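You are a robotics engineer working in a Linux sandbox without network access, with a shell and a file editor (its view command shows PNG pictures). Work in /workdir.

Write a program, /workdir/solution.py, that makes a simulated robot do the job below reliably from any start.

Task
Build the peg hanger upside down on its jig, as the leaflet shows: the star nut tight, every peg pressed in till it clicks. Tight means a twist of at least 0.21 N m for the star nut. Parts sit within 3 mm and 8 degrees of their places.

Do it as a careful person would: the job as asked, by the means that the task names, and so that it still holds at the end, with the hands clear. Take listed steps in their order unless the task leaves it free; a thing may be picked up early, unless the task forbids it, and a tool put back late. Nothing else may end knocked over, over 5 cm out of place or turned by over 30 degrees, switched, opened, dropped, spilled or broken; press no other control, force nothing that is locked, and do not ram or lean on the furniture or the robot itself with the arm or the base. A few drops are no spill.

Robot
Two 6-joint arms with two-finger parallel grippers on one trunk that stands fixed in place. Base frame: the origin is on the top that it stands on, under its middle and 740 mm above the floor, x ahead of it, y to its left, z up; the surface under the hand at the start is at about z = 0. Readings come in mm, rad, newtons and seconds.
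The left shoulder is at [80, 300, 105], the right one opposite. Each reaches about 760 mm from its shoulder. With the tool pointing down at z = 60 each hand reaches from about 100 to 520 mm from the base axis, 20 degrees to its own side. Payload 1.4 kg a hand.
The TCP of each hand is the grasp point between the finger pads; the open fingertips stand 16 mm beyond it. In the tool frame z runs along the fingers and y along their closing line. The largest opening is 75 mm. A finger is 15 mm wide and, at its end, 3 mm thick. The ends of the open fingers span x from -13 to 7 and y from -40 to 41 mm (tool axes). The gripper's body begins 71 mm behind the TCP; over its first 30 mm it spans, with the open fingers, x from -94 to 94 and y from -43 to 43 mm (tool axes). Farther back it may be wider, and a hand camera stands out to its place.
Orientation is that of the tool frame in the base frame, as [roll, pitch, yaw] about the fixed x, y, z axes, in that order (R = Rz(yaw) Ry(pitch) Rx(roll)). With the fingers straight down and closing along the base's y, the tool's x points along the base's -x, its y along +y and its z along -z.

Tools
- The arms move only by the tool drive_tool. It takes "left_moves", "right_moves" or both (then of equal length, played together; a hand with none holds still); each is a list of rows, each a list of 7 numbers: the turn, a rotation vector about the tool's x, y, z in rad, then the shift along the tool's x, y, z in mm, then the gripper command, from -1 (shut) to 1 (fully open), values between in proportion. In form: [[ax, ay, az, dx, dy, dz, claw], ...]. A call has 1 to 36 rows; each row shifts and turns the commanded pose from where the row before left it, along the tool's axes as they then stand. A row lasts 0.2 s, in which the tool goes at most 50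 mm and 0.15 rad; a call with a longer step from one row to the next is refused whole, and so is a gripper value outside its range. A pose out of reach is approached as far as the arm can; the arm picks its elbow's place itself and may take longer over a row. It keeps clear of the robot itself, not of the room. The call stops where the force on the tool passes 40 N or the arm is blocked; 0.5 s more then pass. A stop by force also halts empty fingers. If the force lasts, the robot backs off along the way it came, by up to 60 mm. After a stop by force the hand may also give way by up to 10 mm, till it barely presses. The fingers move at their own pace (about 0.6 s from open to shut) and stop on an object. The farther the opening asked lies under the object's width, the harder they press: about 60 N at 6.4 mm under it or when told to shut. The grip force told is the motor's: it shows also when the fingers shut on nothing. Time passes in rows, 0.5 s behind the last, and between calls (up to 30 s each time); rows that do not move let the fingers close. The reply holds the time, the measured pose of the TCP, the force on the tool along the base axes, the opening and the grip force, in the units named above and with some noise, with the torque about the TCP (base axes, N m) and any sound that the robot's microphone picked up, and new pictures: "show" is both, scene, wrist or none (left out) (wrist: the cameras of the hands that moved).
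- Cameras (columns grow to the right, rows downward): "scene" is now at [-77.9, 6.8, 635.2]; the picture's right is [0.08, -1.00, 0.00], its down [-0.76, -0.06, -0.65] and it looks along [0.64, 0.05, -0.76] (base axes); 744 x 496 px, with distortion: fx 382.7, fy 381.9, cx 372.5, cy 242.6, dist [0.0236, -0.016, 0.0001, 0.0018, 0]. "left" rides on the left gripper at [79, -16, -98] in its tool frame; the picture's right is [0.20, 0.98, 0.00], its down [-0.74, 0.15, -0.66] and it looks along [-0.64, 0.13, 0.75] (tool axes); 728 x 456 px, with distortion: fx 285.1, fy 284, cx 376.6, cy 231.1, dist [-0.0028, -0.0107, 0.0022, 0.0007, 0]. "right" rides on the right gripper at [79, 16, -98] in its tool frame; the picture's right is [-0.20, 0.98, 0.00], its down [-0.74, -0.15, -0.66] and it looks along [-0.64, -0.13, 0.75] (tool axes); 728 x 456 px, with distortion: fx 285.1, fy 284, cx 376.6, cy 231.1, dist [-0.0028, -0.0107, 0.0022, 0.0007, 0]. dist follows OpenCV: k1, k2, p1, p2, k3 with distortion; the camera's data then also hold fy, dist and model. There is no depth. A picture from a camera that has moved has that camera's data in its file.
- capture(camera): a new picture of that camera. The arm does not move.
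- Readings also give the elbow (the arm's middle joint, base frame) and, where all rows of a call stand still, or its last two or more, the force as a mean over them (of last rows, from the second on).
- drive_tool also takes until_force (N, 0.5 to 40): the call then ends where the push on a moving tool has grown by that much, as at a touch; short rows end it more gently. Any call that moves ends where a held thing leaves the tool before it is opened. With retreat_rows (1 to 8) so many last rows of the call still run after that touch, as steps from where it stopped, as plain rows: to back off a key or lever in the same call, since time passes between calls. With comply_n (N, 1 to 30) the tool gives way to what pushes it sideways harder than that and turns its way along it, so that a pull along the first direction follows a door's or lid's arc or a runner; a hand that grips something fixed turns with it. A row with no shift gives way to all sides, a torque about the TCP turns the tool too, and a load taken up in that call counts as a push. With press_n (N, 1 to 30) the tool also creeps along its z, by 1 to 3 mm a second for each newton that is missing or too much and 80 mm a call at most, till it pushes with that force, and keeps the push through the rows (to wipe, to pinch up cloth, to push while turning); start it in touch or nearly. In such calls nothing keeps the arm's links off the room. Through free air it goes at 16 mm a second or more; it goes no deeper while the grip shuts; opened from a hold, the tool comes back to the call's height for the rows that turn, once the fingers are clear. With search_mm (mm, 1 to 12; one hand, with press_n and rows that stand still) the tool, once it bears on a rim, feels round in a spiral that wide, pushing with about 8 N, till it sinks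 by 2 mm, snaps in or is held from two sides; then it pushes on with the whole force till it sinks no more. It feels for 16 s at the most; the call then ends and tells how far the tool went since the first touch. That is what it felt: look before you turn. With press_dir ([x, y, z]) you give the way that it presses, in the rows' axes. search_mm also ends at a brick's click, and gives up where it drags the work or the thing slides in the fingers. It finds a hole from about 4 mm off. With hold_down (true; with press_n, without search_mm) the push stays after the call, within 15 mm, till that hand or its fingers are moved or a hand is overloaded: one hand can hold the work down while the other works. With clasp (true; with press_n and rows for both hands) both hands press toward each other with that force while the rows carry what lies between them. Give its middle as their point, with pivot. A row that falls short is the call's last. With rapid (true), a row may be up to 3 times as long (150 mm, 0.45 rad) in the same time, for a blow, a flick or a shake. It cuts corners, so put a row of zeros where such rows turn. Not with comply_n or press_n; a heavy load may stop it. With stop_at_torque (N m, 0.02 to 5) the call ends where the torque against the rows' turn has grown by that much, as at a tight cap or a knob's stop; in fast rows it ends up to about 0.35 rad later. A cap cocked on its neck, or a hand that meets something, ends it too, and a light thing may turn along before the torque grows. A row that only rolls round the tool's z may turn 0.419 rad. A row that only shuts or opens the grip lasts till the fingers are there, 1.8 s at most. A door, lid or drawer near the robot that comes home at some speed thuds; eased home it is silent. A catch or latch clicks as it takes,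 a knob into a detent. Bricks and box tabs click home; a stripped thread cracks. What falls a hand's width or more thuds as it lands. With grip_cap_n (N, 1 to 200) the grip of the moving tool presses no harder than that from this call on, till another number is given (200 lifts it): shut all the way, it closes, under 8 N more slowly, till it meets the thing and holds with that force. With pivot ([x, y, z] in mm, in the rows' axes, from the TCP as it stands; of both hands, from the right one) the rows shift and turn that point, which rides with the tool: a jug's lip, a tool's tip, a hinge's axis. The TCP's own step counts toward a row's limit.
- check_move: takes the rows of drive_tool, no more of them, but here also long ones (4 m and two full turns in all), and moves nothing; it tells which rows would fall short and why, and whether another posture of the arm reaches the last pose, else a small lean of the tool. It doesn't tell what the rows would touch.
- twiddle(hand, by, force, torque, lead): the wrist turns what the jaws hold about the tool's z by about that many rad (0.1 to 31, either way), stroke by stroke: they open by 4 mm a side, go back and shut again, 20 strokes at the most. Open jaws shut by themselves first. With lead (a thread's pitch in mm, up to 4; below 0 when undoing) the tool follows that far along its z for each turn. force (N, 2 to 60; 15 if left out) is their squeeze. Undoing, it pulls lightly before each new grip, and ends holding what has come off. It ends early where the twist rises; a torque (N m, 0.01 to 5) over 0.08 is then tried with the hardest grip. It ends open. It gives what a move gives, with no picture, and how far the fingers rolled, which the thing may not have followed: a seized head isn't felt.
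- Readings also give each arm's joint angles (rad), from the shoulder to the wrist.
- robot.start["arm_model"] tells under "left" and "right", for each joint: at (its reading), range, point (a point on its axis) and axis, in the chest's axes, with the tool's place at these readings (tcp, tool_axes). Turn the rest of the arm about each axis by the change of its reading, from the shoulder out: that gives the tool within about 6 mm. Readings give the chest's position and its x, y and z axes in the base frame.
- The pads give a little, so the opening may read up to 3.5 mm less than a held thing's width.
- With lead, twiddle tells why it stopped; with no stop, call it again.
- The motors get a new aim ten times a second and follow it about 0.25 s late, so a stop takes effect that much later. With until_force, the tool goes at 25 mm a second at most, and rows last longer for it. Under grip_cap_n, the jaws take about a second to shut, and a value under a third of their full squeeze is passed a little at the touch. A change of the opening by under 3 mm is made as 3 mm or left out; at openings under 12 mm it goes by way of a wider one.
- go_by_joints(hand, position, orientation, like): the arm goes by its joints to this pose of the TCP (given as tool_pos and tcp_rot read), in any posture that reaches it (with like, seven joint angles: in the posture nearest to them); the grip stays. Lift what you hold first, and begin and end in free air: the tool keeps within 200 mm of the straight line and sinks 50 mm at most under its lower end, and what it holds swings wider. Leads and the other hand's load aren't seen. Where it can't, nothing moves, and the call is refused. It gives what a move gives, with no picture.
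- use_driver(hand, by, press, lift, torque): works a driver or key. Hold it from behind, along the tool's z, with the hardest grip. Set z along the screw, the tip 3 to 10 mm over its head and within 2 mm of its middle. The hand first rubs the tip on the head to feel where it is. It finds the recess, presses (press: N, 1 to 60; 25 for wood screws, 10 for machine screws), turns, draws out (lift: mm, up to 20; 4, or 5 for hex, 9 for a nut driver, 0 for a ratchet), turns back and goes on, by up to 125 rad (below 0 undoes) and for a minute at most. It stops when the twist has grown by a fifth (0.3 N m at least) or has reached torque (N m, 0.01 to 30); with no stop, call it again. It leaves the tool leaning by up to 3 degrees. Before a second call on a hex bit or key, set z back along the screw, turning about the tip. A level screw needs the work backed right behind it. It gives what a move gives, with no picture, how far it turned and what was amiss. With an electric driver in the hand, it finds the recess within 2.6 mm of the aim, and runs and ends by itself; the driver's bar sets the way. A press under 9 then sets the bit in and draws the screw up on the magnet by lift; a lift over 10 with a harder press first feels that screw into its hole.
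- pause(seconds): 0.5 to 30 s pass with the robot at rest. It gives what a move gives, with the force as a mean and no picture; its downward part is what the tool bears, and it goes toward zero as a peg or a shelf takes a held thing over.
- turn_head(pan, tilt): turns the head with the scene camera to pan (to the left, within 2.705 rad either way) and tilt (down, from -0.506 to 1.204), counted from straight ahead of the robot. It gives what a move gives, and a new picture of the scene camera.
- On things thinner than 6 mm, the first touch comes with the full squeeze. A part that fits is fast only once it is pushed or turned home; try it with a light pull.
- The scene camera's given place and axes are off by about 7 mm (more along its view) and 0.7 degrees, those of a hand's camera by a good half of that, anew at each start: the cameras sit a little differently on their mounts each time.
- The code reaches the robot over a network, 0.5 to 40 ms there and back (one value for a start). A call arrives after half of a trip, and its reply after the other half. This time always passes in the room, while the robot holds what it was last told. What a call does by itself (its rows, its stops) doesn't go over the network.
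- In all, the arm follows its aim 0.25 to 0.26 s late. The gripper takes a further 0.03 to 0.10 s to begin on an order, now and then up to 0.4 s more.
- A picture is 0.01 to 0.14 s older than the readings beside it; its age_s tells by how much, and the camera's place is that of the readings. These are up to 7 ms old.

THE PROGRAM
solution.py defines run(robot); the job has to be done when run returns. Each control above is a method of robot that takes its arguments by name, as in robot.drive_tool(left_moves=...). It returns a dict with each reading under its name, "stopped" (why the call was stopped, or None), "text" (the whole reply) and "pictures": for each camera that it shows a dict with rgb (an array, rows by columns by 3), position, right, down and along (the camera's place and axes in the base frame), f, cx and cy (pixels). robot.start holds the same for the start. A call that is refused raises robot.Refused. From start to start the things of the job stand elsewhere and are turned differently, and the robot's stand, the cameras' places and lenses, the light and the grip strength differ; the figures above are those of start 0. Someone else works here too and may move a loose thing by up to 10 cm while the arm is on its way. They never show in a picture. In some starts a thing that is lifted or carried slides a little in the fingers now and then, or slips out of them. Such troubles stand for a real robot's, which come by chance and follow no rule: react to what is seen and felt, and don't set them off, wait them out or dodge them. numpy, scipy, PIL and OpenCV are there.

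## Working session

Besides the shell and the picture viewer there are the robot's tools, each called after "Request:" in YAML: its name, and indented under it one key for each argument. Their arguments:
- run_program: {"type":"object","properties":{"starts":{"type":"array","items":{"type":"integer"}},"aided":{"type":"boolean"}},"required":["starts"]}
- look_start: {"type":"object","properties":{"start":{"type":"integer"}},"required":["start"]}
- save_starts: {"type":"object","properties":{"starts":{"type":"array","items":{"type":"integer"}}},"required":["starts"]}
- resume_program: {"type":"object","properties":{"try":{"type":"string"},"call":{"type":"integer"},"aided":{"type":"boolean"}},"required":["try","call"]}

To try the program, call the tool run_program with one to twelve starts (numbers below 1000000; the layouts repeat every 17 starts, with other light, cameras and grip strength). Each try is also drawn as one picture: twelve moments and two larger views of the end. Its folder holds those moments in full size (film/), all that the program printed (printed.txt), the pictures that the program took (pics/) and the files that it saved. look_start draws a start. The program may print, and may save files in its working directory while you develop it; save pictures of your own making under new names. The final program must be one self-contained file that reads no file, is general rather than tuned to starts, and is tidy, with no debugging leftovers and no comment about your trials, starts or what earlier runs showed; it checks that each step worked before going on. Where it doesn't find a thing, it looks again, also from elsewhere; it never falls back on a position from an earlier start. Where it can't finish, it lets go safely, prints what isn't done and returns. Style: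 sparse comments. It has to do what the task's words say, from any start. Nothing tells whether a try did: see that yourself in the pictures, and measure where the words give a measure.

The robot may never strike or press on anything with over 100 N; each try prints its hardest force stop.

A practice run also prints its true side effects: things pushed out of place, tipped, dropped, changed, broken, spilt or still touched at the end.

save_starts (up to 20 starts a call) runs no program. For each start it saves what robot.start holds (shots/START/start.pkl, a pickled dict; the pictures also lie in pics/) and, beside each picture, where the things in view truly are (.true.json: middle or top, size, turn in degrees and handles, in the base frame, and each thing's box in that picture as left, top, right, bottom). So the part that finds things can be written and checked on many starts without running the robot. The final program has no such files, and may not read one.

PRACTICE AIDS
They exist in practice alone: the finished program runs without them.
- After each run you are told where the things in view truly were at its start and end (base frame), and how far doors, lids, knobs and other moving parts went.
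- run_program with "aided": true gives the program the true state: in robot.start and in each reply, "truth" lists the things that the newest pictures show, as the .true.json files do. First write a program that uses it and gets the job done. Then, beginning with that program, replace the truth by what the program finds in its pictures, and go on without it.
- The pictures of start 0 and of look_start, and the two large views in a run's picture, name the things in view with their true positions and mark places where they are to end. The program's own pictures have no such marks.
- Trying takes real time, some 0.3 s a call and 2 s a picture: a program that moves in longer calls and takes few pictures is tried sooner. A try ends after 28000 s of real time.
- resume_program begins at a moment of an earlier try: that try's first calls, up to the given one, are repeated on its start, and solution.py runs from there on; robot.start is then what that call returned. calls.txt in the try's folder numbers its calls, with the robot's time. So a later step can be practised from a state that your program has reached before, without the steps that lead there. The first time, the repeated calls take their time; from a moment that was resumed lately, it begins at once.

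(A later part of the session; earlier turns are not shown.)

```bash
cd /workdir && egrep "PICK|dab off|rim off|PRESS|TROUBLE|feel_in" runs/022_start1/trace.txt | cut -c1-200 | sed -n 1,140p
```

```text
[21] PICK left bar[238, 286, 0]-31 lean 5 w 16 at [46.5  0.0 18.0] heading 0 real 24
[49]    . dab off [-0.39, 0.15, -5.38] F [ 1.0 -2.9  0.2]
[52]    feel_in left 1.3
[55] PICK left bar[409, 378, 0]174 lean 10 w 16 at [38.0 -0.0 18.5] heading 180 real 49
[60] TROUBLE the hanger arm is not where it was
[65] PICK left bar[467, 395, 0]174 lean 30 w 16 at [39.9 -0.0 18.9] heading 180 real 59
[89]    . dab off [0.17, -1.07, -5.2] F [ 2.9 -2.7  3.0]
[92]    feel_in left 0.7
[95] PICK left bar[348, 475, 0]-16 lean 10 w 16 at [34.0  0.0 18.5] heading 0 real 80
[123]    . dab off [0.15, 0.95, -5.03] F [ 1.9 -1.5 -0.2]
[126]    feel_in left 0.9
[129] PICK left bar[297, 325, -1]9 lean 15 w 16 at [33.5  0.0 18.8] heading 0 real 101
[157]    . dab off [0.35, -0.35, -4.77] F [-5.9  4.8 -3.5]
[160]    feel_in left 0.8
[163] PICK left disc[581, 242, -1]-3 lean 20 w 26 at [-3.0  0.0 23.5] heading 0 real 128
[191]    . dab off [-0.21, -0.2, -6.43] F [ 1.2 -1.3  1.0]
[198]    feel_in left 0.9
[201] PICK right nut[412, -261, 1]32 lean 20 w 33 at [-2.6  1.5 18.9] heading -30 real 161
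[228]    . dab off [-0.5, 1.08, -3.32] F [4.1 4.5 3.3]
[230]    feel_in left 8.5
[478] PICK right yellow[316, -300, 16]74 lean 20 w 13.1 at [ 0.0  3.0 31.4] heading -90 real 563
[503]    . dab off [1.04, 0.18, 0.28] F [0.5 4.9 6.4]
[504]    . rim off [2.51, -2.56, -0.0]
[516]    . dab off [-1.38, -1.41, 0.17] F [1.9 2.9 3.2]
[527]    . dab off [0.58, 1.01, -2.15] F [1.2 2.5 3.8]
[534]    PRESS True height 0.4
[536] PICK right yellow[226, -225, 16]75 lean 20 w 13.1 at [ 0.0  3.0 31.4] heading -90 real 632
[560]    . dab off [-0.8, 1.88, -1.18] F [2.2 2.7 2.5]
[561]    . rim off [-0.94, -0.6, -0.0]
[571]    . dab off [-0.41, 0.2, -0.12] F [2.6 2.5 2.5]
[581]    . dab off [0.56, -0.6, -0.9] F [4.6 4.5 6.8]
[590]    PRESS True height 1.2
[592] PICK right yellow[339, -196, 17]83 lean 35 w 16 at [-4.3  0.0 30.4] heading 0 real 702
[616]    . dab off [0.26, 2.77, -1.47] F [2.4 3.5 2.0]
[617]    . rim off [-1.2, -0.86, 0.0]
[625]    . dab off [2.12, 3.27, 0.92] F [1.8 3.0 2.8]
[635]    . dab off [-0.55, -0.91, -1.12] F [1.6 3.1 2.9]
[642]    PRESS True height 0.5
[644] PICK right yellow[290, -186, 17]76 lean 15 w 16 at [-2.5  0.0 31.6] heading 0 real 781
[668]    . dab off [-0.71, 1.34, 0.43] F [0.0 2.8 3.2]
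[669]    . rim off [0.96, -1.27, -0.0]
[678]    . dab off [-0.25, 0.48, -1.58] F [2.4 1.5 4.2]
[687]    PRESS True height 0.9
[689] PICK left red[239, -174, 16]77 lean 20 w 11.0 at [ 0.0  3.0 24.8] heading -90 real 846
[716]    . dab off [0.81, -0.4, -0.54] F [ 3.6 -0.6  5.4]
[717]    . rim off [-1.23, -1.21, 0.0]
[729]    . dab off [-0.24, -0.49, -1.78] F [ 1.5 -0.1  3.6]
[737]    PRESS True height 0.4
[739] PICK right red[213, -273, 17]74 lean 15 w 16 at [-2.5  0.0 25.1] heading 0 real 919
[764]    . dab off [-0.09, 0.57, -0.2] F [-0.1  2.0  5.2]
[765]    . rim off [1.5, -2.19, -0.0]
[774]    . dab off [0.36, 0.26, -1.52] F [2.0 5.3 4.6]
[781]    PRESS True height 1.2
[783] PICK right red[325, -247, 17]71 lean 25 w 11.0 at [ 0.0  3.4 24.5] heading -90 real 973
[807]    . dab off [-1.52, 2.15, -0.31] F [ 2.2 10.0  6.1]
[808]    . rim off [-1.01, -0.78, -0.0]
[819]    . dab off [-0.08, 0.27, -0.43] F [0.8 2.6 4.0]
[829]    PRESS True height 2.2
[831] PICK right red[276, -234, 18]76 lean 20 w 11.0 at [ 0.0  3.0 24.8] heading -90 real 1045
[855]    . dab off [-1.06, 1.51, -0.81] F [2.1 1.8 3.6]
[856]    . rim off [-0.84, -0.49, 0.0]
[867]    . dab off [0.51, 0.05, 1.37] F [2.1 0.6 4.7]
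[873]    . dab off [0.41, 0.7, 1.13] F [2.5 0.3 5.1]
[883]    . dab off [-0.03, 0.09, 0.77] F [2.3 1.9 3.6]
[894]    . dab off [-0.21, 0.04, 0.92] F [5.3 2.8 6.6]
[902]    . dab off [0.28, 0.17, -0.65] F [7.0 3.8 8.0]
[913]    . dab off [0.59, -0.08, -1.1] F [2.0 1.8 4.5]
[921]    PRESS True height 1.5
[923] PICK right green[263, -283, 19]74 lean 25 w 16 at [-3.4  0.0 27.9] heading 0 real 1181
[926] TROUBLE the green peg is not where it was
[934] PICK left green[265, -286, 19]79 lean 45 w 16 at [ 4.9 -0.0 26.4] heading 180 real 1191
[938] TROUBLE the green peg is not where it was
[946] PICK right green[265, -286, 19]79 lean 45 w 16 at [-4.9  0.0 26.4] heading 0 real 1204
[970]    . dab off [-0.95, 2.85, -0.88] F [-0.9  1.1  1.4]
[971]    . rim off [-2.51, -1.7, 0.0]
[982]    . dab off [1.06, 2.2, 0.62] F [ 0.8 -0.3  1.6]
[991]    . dab off [1.9, 3.36, 0.34] F [1.9 2.8 2.7]
[1001]    . dab off [1.69, 3.52, 0.43] F [-0.4 -1.1  0.4]
[1011]    . dab off [1.3, 2.82, 0.12] F [0.4 1.8 2.1]
[1022]    . dab off [0.84, 1.36, 0.67] F [1.2 2.9 2.1]
[1032]    . dab off [2.59, 4.5, 0.81] F [0.1 0.1 2.5]
[1043]    . dab off [1.42, 2.77, 0.39] F [-1.9 -2.8 -1.8]
[1043] TROUBLE the green peg does not find its socket
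[1055]    . dab off [0.99, 2.81, 0.02] F [-3.1 -2.0 -2.1]
[1056]    . rim off [3.68, 0.07, -0.0]
[1067]    . dab off [1.62, 3.12, 0.09] F [1.1 2.6 4.3]
[1075]    . dab off [0.08, -0.69, -1.18] F [-0.4  2.1  2.8]
[1085]    . dab off [2.54, 2.58, 0.09] F [0.4 1.8 3.1]
[1095]    . dab off [-0.37, -1.11, -0.93] F [1.3 1.1 3.1]
[1105]    . dab off [0.36, -0.19, -1.36] F [0.7 1.2 4.3]
[1112]    . dab off [0.31, 0.69, -0.94] F [1.1 1.7 2.1]
[1122]    . dab off [2.23, 2.51, -0.11] F [1.1 1.1 2.7]
[1122] TROUBLE the green peg does not find its socket
[1134]    . dab off [1.07, 2.38, -0.31] F [0.3 2.8 1.5]
[1135]    . rim off [3.52, -1.85, -0.0]
[1146]    . dab off [0.14, 0.35, -0.86] F [0.9 0.5 4.0]
[1156]    PRESS True height 0.3
```

```bash
cd /workdir && egrep -H "ASSEMBLY|STRAIGHTEN|straighten ends" runs/01[5-9]*/trace.txt runs/02*/trace.txt | cut -c1-330 | sed 's/runs\///; s/\/trace.txt//'; awk -F'[][]' '$2>=440 && $2<=508' runs/022_start3/trace.txt | egrep "stroke|ASSEM|look#|track" | cut -c1-200 | tail -32
```

```text
015_start0:[495]    ASSEMBLY 0 hu[ 0.2 -0.2 -0.1]-3.6 ba[ 2.1 26.7 94.1]-1.6 ba[ -1.9 -26.8  93.8]-0.9 ba[27.2 -2.1 93.8]-3.5 di[  0.4  -0.3 107.7]-40.0 nu[  1.4  -1.2 125.1]-19.3 ba[-26.8   2.0  93.8]-0.7
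015_start0:[546]    ASSEMBLY 1 hu[ 0.1 -0.3 -0.1]-3.4 ba[ 1.9 26.6 94.1]-0.8 ba[ -2.1 -26.9  93.8]-0.5 ba[27.1 -2.2 93.8]-3.0 di[  0.2  -0.8 107.7]-40.0 nu[  1.3  -1.4 124.7]-18.7 ba[-27.1   1.6  93.9]-0.6
015_start0:[590]    ASSEMBLY 2 hu[ 0.2 -0.3 -0.0]-0.0 ba[ 1.9 26.6 94.1]-0.8 ba[ -2.1 -26.9  93.8]-0.5 ba[27.1 -2.2 93.8]-3.0 di[  0.4  -0.8 107.6]-40.0 nu[ -0.2  -1.5 124.8]-19.9 ba[-27.1   1.6  93.9]-0.6
017_start0:[403]    ASSEMBLY 0 hu[ 0.1 -0.1 -0.0]-3.7 ba[ 2.5 27.1 94.1]-1.4 ba[ -2.1 -26.5  93.7]0.1 ba[26.7 -2.2 93.7]-3.0 di[  0.8  -0.7 107.7]-40.0 nu[ -0.9  -1.2 126.7]1.7 ba[-26.9   2.0  93.8]-0.0
017_start0:[412]    ASSEMBLY 1 hu[ 0.4 -0.2 -0.1]-3.8 ba[ 2.8 26.6 94.1]-1.3 ba[ -1.9 -26.7  93.7]0.2 ba[26.9 -2.4 93.7]-2.9 di[  1.1  -0.9 107.6]-40.0 nu[ -0.7  -1.5 126.1]4.3 ba[-26.7   1.9  93.8]0.0
017_start0:[426]    ASSEMBLY 2 hu[ 0.3 -0.1 -0.0]-3.8 ba[ 2.8 26.6 94.1]-1.5 ba[ -2.0 -26.7  93.7]0.1 ba[26.8 -2.4 93.8]-2.9 di[  0.9  -0.7 107.7]-40.0 nu[ -0.9  -1.5 125.7]2.1 ba[-26.7   2.0  93.8]-0.1
017_start0:[428]    ASSEMBLY  hu[-0.1 -0.1 -0.0]-3.9 ba[ 2.4 26.7 94.2]-1.6 ba[ -2.3 -26.7  93.8]-0.1 ba[26.6 -2.3 93.8]-3.2 di[  0.7  -0.7 107.7]-40.0 nu[ -1.1  -1.2 125.4]2.2 ba[-26.8   2.2  93.9]-0.1
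017_start0:[428] STRAIGHTEN 2.2794787596835833
017_start0:[447]    ASSEMBLY  hu[ 0.5 -0.3 -0.1]-4.8 ba[ 2.2 26.8 94.0]-5.6 ba[ -2.3 -26.7  93.8]-0.1 ba[26.3 -2.4 93.8]-2.9 di[  0.7  -0.8 107.7]-40.0 nu[  0.2  -2.2 126.3]2.6 ba[-27.0   2.1  93.9]0.1
017_start0:[447] STRAIGHTEN 4.744468119732672
017_start0:[465]    ASSEMBLY  hu[ 0.5 -0.3 -0.1]-4.8 ba[ 2.2 26.8 94.0]-5.6 ba[ -1.6 -26.6  93.8]-3.8 ba[26.3 -2.4 93.8]-2.9 di[  0.7  -0.8 107.7]-40.0 nu[  0.2  -2.2 126.3]2.6 ba[-27.0   2.1  93.9]0.1
017_start0:[465] STRAIGHTEN 1.897970146468555
017_start0:[485]    ASSEMBLY  hu[ 0.5 -0.3 -0.1]-4.8 ba[ 2.2 26.8 94.0]-5.6 ba[ -1.6 -26.6  93.8]-3.8 ba[26.5 -1.5 93.8]-5.0 di[  0.6  -0.4 107.7]-40.0 nu[  0.2  -2.2 126.3]2.6 ba[-27.0   2.1  93.9]0.1
017_start0:[485] STRAIGHTEN 4.921483089273194
017_start0:[498]    ASSEMBLY  hu[-0.3 -0.5 -0.0]-3.3 ba[ 1.9 26.8 94.0]-5.6 ba[ -1.8 -26.3  93.8]-3.9 ba[26.5 -1.5 93.8]-5.0 di[  0.7  -0.6 107.8]-40.0 nu[  0.5   0.2 126.7]-1.9 ba[-26.5   1.9  93.9]-3.9
017_start0:[524]    ASSEMBLY 0 hu[ 0.2 -0.0 -0.0]-3.7 ba[ 2.1 27.1 94.0]-5.9 ba[ -2.0 -26.5  93.8]-3.8 ba[26.5 -1.6 93.8]-4.9 di[  0.8  -0.5 107.7]-40.0 nu[ -0.7  -1.0 125.5]3.5 ba[-26.4   2.2  93.9]-3.9
017_start0:[538]    ASSEMBLY 1 hu[ 0.2  0.0 -0.0]-3.8 ba[ 2.1 26.9 94.0]-5.9 ba[ -1.8 -26.5  93.7]-3.8 ba[26.6 -1.6 93.8]-4.9 di[  1.0  -0.4 107.6]-40.0 nu[ -0.9  -1.2 124.9]4.1 ba[-26.3   2.3  93.9]-3.9
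017_start0:[552]    ASSEMBLY 2 hu[ 0.2 -0.0 -0.0]-4.0 ba[ 2.2 26.8 94.1]-5.9 ba[ -1.8 -26.5  93.8]-4.1 ba[26.5 -1.8 93.9]-4.8 di[  1.0  -0.6 107.7]-40.0 nu[ -0.9  -1.4 124.5]1.8 ba[-26.3   2.2  93.9]-3.9
017_start0:[570]    ASSEMBLY square hu[ 0.0  0.0 -0.0]-3.9 ba[ 2.2 26.7 94.0]-6.2 ba[ -2.1 -26.7  93.8]-4.7 ba[26.4 -2.0 93.9]-5.4 di[  0.9  -0.5 107.7]-39.9 nu[  0.5  -1.9 124.4]0.7 ba[-26.4   2.4  93.9]-4.3
017_start0:[573]    ASSEMBLY square hu[ 0.5 -0.2 -0.0]0.3 ba[ 0.7 26.8 94.0]-2.1 ba[  0.1 -27.1  93.8]-0.2 ba[27.0 -0.3 94.0]-1.3 di[  1.4  -0.7 107.7]-35.5 nu[  1.0  -2.2 124.4]4.8 ba[-25.9   0.1  93.9]-0.0
017_start0:[576]    ASSEMBLY square hu[ 0.7 -0.3 -0.0]0.8 ba[ 0.6 26.8 93.9]-1.6 ba[  0.4 -27.1  93.8]0.3 ba[27.1  0.0 93.9]-0.7 di[  1.5  -0.8 107.7]-34.9 nu[  1.3  -2.3 124.3]6.1 ba[-25.8  -0.2  93.9]0.6
017_start0:[580]    ASSEMBLY  hu[ 0.9 -0.3 -0.0]-0.2 ba[ 0.7 26.8 93.9]-1.7 ba[  0.7 -27.0  93.8]0.2 ba[27.1 -0.1 93.9]-0.8 di[  1.6  -0.8 107.6]-34.9 nu[  1.1  -1.9 124.1]5.6 ba[-25.7  -0.1  93.9]0.4
019_start0:[638]    ASSEMBLY  hu[0.0 0.0 0.0]1.0 ye[  1.6  89.8 111.2]0.8 ba[-0.1 26.5 93.9]-1.5 ba[  0.5 -26.8  93.8]0.8 ba[26.9  0.1 94.0]-0.3 di[  1.4  -0.8 107.4]-34.9 nu[  0.2  -0.4 125.8]6.9 ba[-26.1  -0.0  94.0]0.9
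019_start0:[676]    ASSEMBLY  hu[ 0.2  0.2 -0.1]0.8 ye[  1.6  89.8 111.2]0.8 ye[  0.8 -89.0 111.9]2.1 ba[-0.1 26.8 93.9]-1.2 ba[  0.4 -26.0  93.9]0.8 ba[26.5  0.5 93.9]-0.2 di[  1.2  -0.1 107.5]-34.7 nu[  0.5   0.3 125.8]7.1 ba[-26.6  -0.9  94.0]0.7
020_start0:[643]    ASSEMBLY  hu[ 0.3 -0.2  0.1]-0.1 ye[  2.4  89.8 111.7]0.9 ba[ 0.4 26.3 94.0]-2.1 ba[  0.4 -27.0  93.8]-0.1 ba[26.9 -0.4 94.1]-1.1 di[  1.5  -0.9 107.5]-34.9 nu[  0.7  -0.8 125.5]6.1 ba[-25.9   0.2  94.0]0.5
020_start0:[679]    ASSEMBLY  hu[ 0.5 -0.3  0.0]-0.1 ye[  2.4  89.8 111.7]0.9 ye[  0.3 -89.7 112.0]1.9 ba[ 0.3 26.4 94.0]-1.8 ba[  0.5 -26.6  93.9]0.2 ba[26.8 -0.3 94.0]-0.8 di[  1.4  -0.7 107.6]-34.8 nu[  0.8  -0.3 125.8]6.5 ba[-26.4  -0.3  93.9]0.0
020_start0:[719]    ASSEMBLY  hu[ 0.5 -0.3  0.0]-0.1 ye[  2.4  89.8 111.7]0.9 ye[ 91.0  -0.2 120.6]-0.9 ye[  0.3 -89.7 112.0]1.9 ba[ 0.3 26.4 94.0]-1.8 ba[  0.3 -26.6  93.7]-0.3 ba[26.8 -0.1 94.0]-1.1 di[  1.5  -0.9 107.6]-34.8 nu[  0.6  -0.1 126.0]7.0 ba[-26.7  -0.5  93.7]0.5
020_start0:[759]    ASSEMBLY  hu[ 0.3 -0.3  0.1]-0.8 ye[  1.6  89.9 111.8]3.7 ye[-88.3  -0.2 119.9]0.4 ye[ 91.0  -0.2 120.6]-0.9 ye[  0.0 -89.4 112.0]-0.6 ba[ 0.1 26.3 94.0]-1.2 ba[  0.6 -27.1  93.8]0.7 ba[26.8 -0.1 94.0]-1.1 di[  1.5  -1.0 107.6]-34.8 nu[  0.7  -0.8 126.1]8.8 ba[-26.1  -0.5  93.9]0.9
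020_start0:[824]    ASSEMBLY  hu[ 0.3 -0.1  0.2]0.3 ye[  0.5  90.3 113.1]-0.5 ye[-88.3  -0.2 119.9]0.4 ye[ 91.0  -0.2 120.6]-0.9 ye[  0.0 -89.4 112.0]-0.6 re[  2.1 149.8 120.6]-1.3 ba[-0.1 26.2 94.2]-1.3 ba[  0.6 -27.4  93.8]1.6 ba[26.8 -0.1 94.1]-0.6 di[  1.5  -1.3 107.5]-34.8 nu[  0.8  -0.6 125.7]8.0 ba[-26.1  -
021_start0:[640]    ASSEMBLY  hu[0.5 0.5 0.1]0.4 ye[  2.1  90.4 112.1]1.0 ba[ 0.5 27.0 94.0]-1.7 ba[  0.8 -26.5  93.9]0.4 ba[27.2  0.4 94.1]-0.7 di[  1.9  -0.4 107.5]-34.9 nu[  0.8  -0.1 125.8]6.4 ba[-25.9   0.5  94.0]0.4
021_start0:[688]    ASSEMBLY  hu[0.8 0.4 0.0]0.2 ye[  2.1  90.4 112.1]1.0 ye[  1.0 -88.9 112.5]2.4 ba[ 0.5 27.3 94.0]-1.3 ba[  0.7 -25.8  93.9]0.7 ba[26.9  0.6 94.0]-0.3 di[  1.6   0.1 107.6]-34.8 nu[  1.0   0.5 125.7]6.8 ba[-26.3   0.3  94.1]0.6
021_start0:[732]    ASSEMBLY  hu[0.8 0.4 0.0]0.2 ye[  2.0  90.4 111.9]1.1 ye[ 90.4  -2.1 111.7]0.3 ye[  1.0 -88.9 112.5]2.4 ba[ 0.5 27.3 94.0]-1.3 ba[  0.4 -25.3  93.8]-0.5 ba[27.1  1.3 94.0]-0.5 di[  1.6   0.2 107.6]-34.8 nu[  0.5   1.0 126.1]6.4 ba[-26.7  -0.0  93.9]1.2
021_start0:[784]    ASSEMBLY  hu[ 0.2 -0.6  0.1]0.4 ye[  1.4  89.5 112.2]3.4 ye[-89.4   0.5 112.4]3.9 ye[ 90.3  -2.1 111.5]-1.8 ye[ -0.8 -89.6 112.3]-1.2 ba[ 0.5 26.3 94.0]-2.2 ba[  0.2 -27.1  93.9]-0.1 ba[27.1  1.3 94.0]-0.5 di[  1.4  -1.0 107.6]-34.7 nu[  0.5  -0.7 126.1]8.6 ba[-25.8  -0.3  93.7]-0.1
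022_start1:[368]    ASSEMBLY screwed False 0.8 hu[-0.2 -0.1  0.5]-3.1 ba[-26.5   1.9  94.3]-0.0 ba[ 1.8 26.1 94.2]-1.0 ba[26.2 -1.4 94.4]-0.9 ba[ -1.8 -26.3  94.4]-0.7 di[ -0.7  -0.2 107.8]10.5 nu[ -0.6  -0.6 125.9]2.8
022_start1:[370] STRAIGHTEN bar[306, 30, 94]-136 
022_start1:[383] straighten ends None bar[305, 28, 94]-140
022_start1:[383] STRAIGHTEN bar[308, 66, 94]132 
022_start1:[399] straighten ends None bar[308, 65, 94]130
022_start1:[399] STRAIGHTEN bar[344, 62, 94]42 
022_start1:[413] straighten ends None bar[345, 62, 94]40
022_start1:[413] STRAIGHTEN bar[341, 25, 94]-47 
022_start1:[430] straighten ends None bar[341, 25, 94]-50
022_start1:[467]    ASSEMBLY screwed True 0.4 hu[ 0.0 -0.3  0.1]-3.5 ba[-27.4   1.9  94.1]-2.8 ba[ 1.9 26.7 94.0]-2.9 ba[26.4 -1.3 94.2]-3.4 ba[ -1.9 -26.3  94.2]-3.5 di[ -0.8   0.0 107.8]10.6 nu[ -0.2  -0.4 125.5]-1.8
022_start1:[475]    ASSEMBLY squared hu[-0.3 -0.8  0.3]-0.9 ba[-27.6   0.0  94.4]0.5 ba[ 0.1 26.7 94.1]0.1 ba[25.8 -0.4 94.4]-0.6 ba[ -1.3 -26.5  94.4]-0.3 di[ -1.2  -0.8 107.9]14.4 nu[ -0.2  -1.7 125.6]5.9
022_start1:[1159]    ASSEMBLY end hu[-0.3 -0.1  0.2]-1.4 ye-0.6 ye-0.2 ye-1.5 ye-0.7 re-0.5 re-0.6 re-1.4 re-0.2 gr-1.7 ba[-28.2   0.4  93.4]-0.6 ba[-0.3 26.8 94.3]-0.5 ba[25.8 -0.8 94.2]-1.5 ba[ -1.7 -26.4  94.1]-0.2 di[ -0.9   0.4 107.5]15.0 nu[ -0.2   0.1 125.5]7.1
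022_start3:[402]    ASSEMBLY screwed False 0.8 hu[-0.4 -0.6 -0.4]-1.7 ba[-27.2  -0.2  93.6]-0.8 ba[ -0.9 -28.4  93.4]-3.1 ba[ 0.8 27.6 93.8]-6.6 ba[26.2 -1.5 93.7]-2.0 di[ -0.4  -0.7 107.6]-40.1 nu[ -0.5  -1.0 125.9]-0.7
022_start3:[404] STRAIGHTEN bar[306, -266, 94]-134 
022_start3:[426] straighten ends None bar[306, -266, 94]-137
022_start3:[426] STRAIGHTEN bar[304, -229, 94]136 
022_start3:[448] straighten ends None bar[305, -230, 94]134
022_start3:[497]    ASSEMBLY screwed True 0.3 hu[-0.1 -0.3 -0.0]-1.3 ba[-27.0   1.1  93.7]-1.8 ba[ -0.8 -27.9  93.5]-3.5 ba[-1.2 25.9 93.8]-2.7 ba[26.2 -2.0 93.8]-4.1 di[  0.0  -1.0 107.5]-40.1 nu[ -0.3  -0.6 125.4]-12.5
022_start3:[505]    ASSEMBLY squared hu[ 0.2 -0.4 -0.0]-0.2 ba[-27.8  -1.7  94.0]0.4 ba[  0.4 -30.0  93.6]-0.5 ba[-3.0 25.7 93.8]1.1 ba[30.4 -2.4 94.6]-1.4 di[ -0.3  -1.9 109.5]-36.3 nu[ -0.2  -2.0 127.3]-0.5
022_start3:[3547]    ASSEMBLY end hu[-0.1 -1.0 -0.9]-0.4 ye1.9 ye-0.3 ye0.7 ye-2.1 re-0.4 re2.3 re0.6 re-2.3 ba[-26.0  -0.4  93.7]1.8 ba[  0.2 -28.9  93.3]0.5 ba[-0.3 24.8 93.9]-2.5 ba[26.6 -1.1 93.9]-0.8 di[  0.6  -1.9 107.0]-35.9 nu[  0.7  -1.1 125.3]-0.1
[455]       track miss [ 0.8 -1.0  1.5  0.0  0.1 -0.1] lead [-3.9  4.0 -0.8] F [ 5.4 -0.8  2.3]
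[456]       track miss [ 0.4 -0.9 -0.8  0.1  0.2 -0.1] lead [-4.0  4.0 -2.0] F [1.1 0.5 1.4]
[457]       track miss [ 0.4 -1.0 -0.7  0.1  0.2 -0.1] lead [-4.0  4.0 -1.3] F [ 1.3 -0.9  1.5]
[458]       track miss [ 0.4 -1.1 -0.7  0.1  0.2 -0.1] lead [-4.0  4.0 -0.8] F [ 0.7  0.4 -0.4]
[459]       track miss [ 0.4 -1.1 -0.9  0.0 -0.0  0.2] lead [-4.0  4.0 -0.3] F [1.3 0.2 1.4]
[460]       track miss [-0.4 -1.5 -0.6 -0.3  0.1  0.1] lead [-4.0  4.0  0.3] F [-1.5 -2.1 -1.9]
[461]       track miss [ 1.3 -0.9  0.3 -0.3 -0.1  0.2] lead [-3.6  4.0  0.9] F [-3.2 -1.8 -3.2]
[463]       track miss [ 2.3 -2.5 -0.3  0.1 -0.0  0.4] lead [-3.3  4.0  0.1] F [ 2.7 -1.5  3.4]
[464]       track miss [ 1.8 -1.4  0.0  0.1  0.1 -0.0] lead [-4.0  4.0  0.3] F [ 4.4 -1.1  2.3]
[465]       track miss [ 1.9 -1.6 -0.1  0.1  0.1 -0.0] lead [-4.0  4.0  0.3] F [ 0.6 -0.3  0.2]
[466]       track miss [ 1.5 -1.3  0.0 -0.2  0.1  0.1] lead [-4.0  4.0  0.3] F [ 1.6 -0.4 -0.8]
[467]       track miss [ 1.5 -1.3  0.0 -0.2  0.1  0.1] lead [-4.0  4.0  0.3] F [ 0.1 -0.8 -0.5]
[468]       track miss [ 1.0 -0.7  0.3 -0.2  0.1 -0.2] lead [-3.9  4.0  0.3] F [ 0.8 -0.8  0.0]
[476]    . stroke False h 0.4 twist 0.18 push 0.8
[479] look#57 r cam [ 0.1  0.1 -1.5  0.5  0.2  0.1] hu:0.62/115 ji:0.78/118 st:0.63/10 ye:0.73/40 ye:0.60/35 re:0.77/58 re:0.55/12 ba:0.87/201 ba:0.82/81 ba:0.92/22 ba:0.85/218 di:0.79/138 nu:0.73/217
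[481]       track miss [ 1.9 -1.2 -0.1 -0.1  0.2  0.1] lead [-3.8  4.0  0.3] F [ 0.4 -1.2  0.3]
[482]       track miss [ 2.0 -1.3 -0.1 -0.1  0.2  0.1] lead [-3.9  4.1  0.3] F [-0.2 -0.9  0.6]
[483]       track miss [ 2.0 -1.3 -0.1 -0.1  0.2  0.1] lead [-3.9  4.1  0.4] F [ 0.8 -0.4 -0.4]
[484]       track miss [ 1.3 -0.9  0.5  0.2 -0.2  0.1] lead [-3.9  4.1  0.4] F [-0.1 -0.1 -2.0]
[485]       track miss [ 1.2 -1.6 -0.8  0.3 -0.1  0.0] lead [-3.9  4.0  0.0] F [2.0 1.4 0.5]
[486]       track miss [ 0.8 -1.8 -0.6 -0.1 -0.1  0.1] lead [-3.9  4.0  0.7] F [-0.3 -1.8 -1.1]
[496]    . stroke True h 0.3 twist 0.55 push 0.8
[497]    ASSEMBLY screwed True 0.3 hu[-0.1 -0.3 -0.0]-1.3 ba[-27.0   1.1  93.7]-1.8 ba[ -0.8 -27.9  93.5]-3.5 ba[-1.2 25.9 93.8]-2.7 ba[26.2 -2.0 93.8]-4.1 di[  0.0  -1.0 107.5]-40.1 nu[ -0.3  -0.6 12
[498] look#58 r cam [ 1.0 -0.1 -0.4  0.1  0.1 -0.1] hu:0.57/109 ji:0.67/131 st:0.85/18 ye:0.80/84 ye:0.72/13 ye:0.85/34 re:0.80/52 ba:0.88/162 ba:0.83/150 ba:0.18/154 ba:0.73/93 di:0.74/140 nu:0.75/15
[499]       track miss [ 0.2 -0.8  1.1  0.6  0.4 -0.9] lead [ 0.3  0.2 -0.1] F [-3.3  3.2 -0.6]
[500]       track miss [ 0.2 -0.9  1.2  0.4  0.2 -0.8] lead [ 0.2  0.5 -0.8] F [-0.3  2.4  2.0]
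[501] look#59 r cam [ 0.6 -0.1 -0.1  0.0  0.0  0.1] hu:0.47/104 ji:0.71/126 st:0.82/20 ye:0.80/84 ye:0.80/32 re:0.80/44 ba:0.87/162 ba:0.83/151 ba:0.19/155 ba:0.72/92 di:0.73/140 nu:0.77/153
[502]       track miss [0.2 0.0 0.1 0.0 0.3 0.2] lead [ 0.1  0.9 -1.5] F [-4.4  2.1 -1.4]
[503]       track miss [ 0.2 -0.3  0.2  0.0  0.3  0.2] lead [-0.0  0.8 -1.7] F [-0.2  2.4  1.7]
[504] look#60 r cam [-0.0  0.0 -0.1 -0.1  0.0 -0.0] hu:0.47/102 ji:0.77/125 st:0.83/22 ye:0.83/84 ye:0.88/24 re:0.81/34 ba:0.87/160 ba:0.83/151 ba:0.20/155 ba:0.76/93 di:0.75/142 nu:0.76/153
[505]    ASSEMBLY squared hu[ 0.2 -0.4 -0.0]-0.2 ba[-27.8  -1.7  94.0]0.4 ba[  0.4 -30.0  93.6]-0.5 ba[-3.0 25.7 93.8]1.1 ba[30.4 -2.4 94.6]-1.4 di[ -0.3  -1.9 109.5]-36.3 nu[ -0.2  -2.0 127.3]-0.5
[508] look#61 r cam [-0.3  0.2 -0.7 -0.1  0.1  0.1] hu:0.53/78 ji:0.75/117 st:0.82/30 ye:0.78/73 ye:0.76/29 ye:0.81/58 re:0.49/10 re:0.80/54 ba:0.90/62 ba:0.86/162 ba:0.89/57 ba:0.75/140 di:0.72/124 n
```

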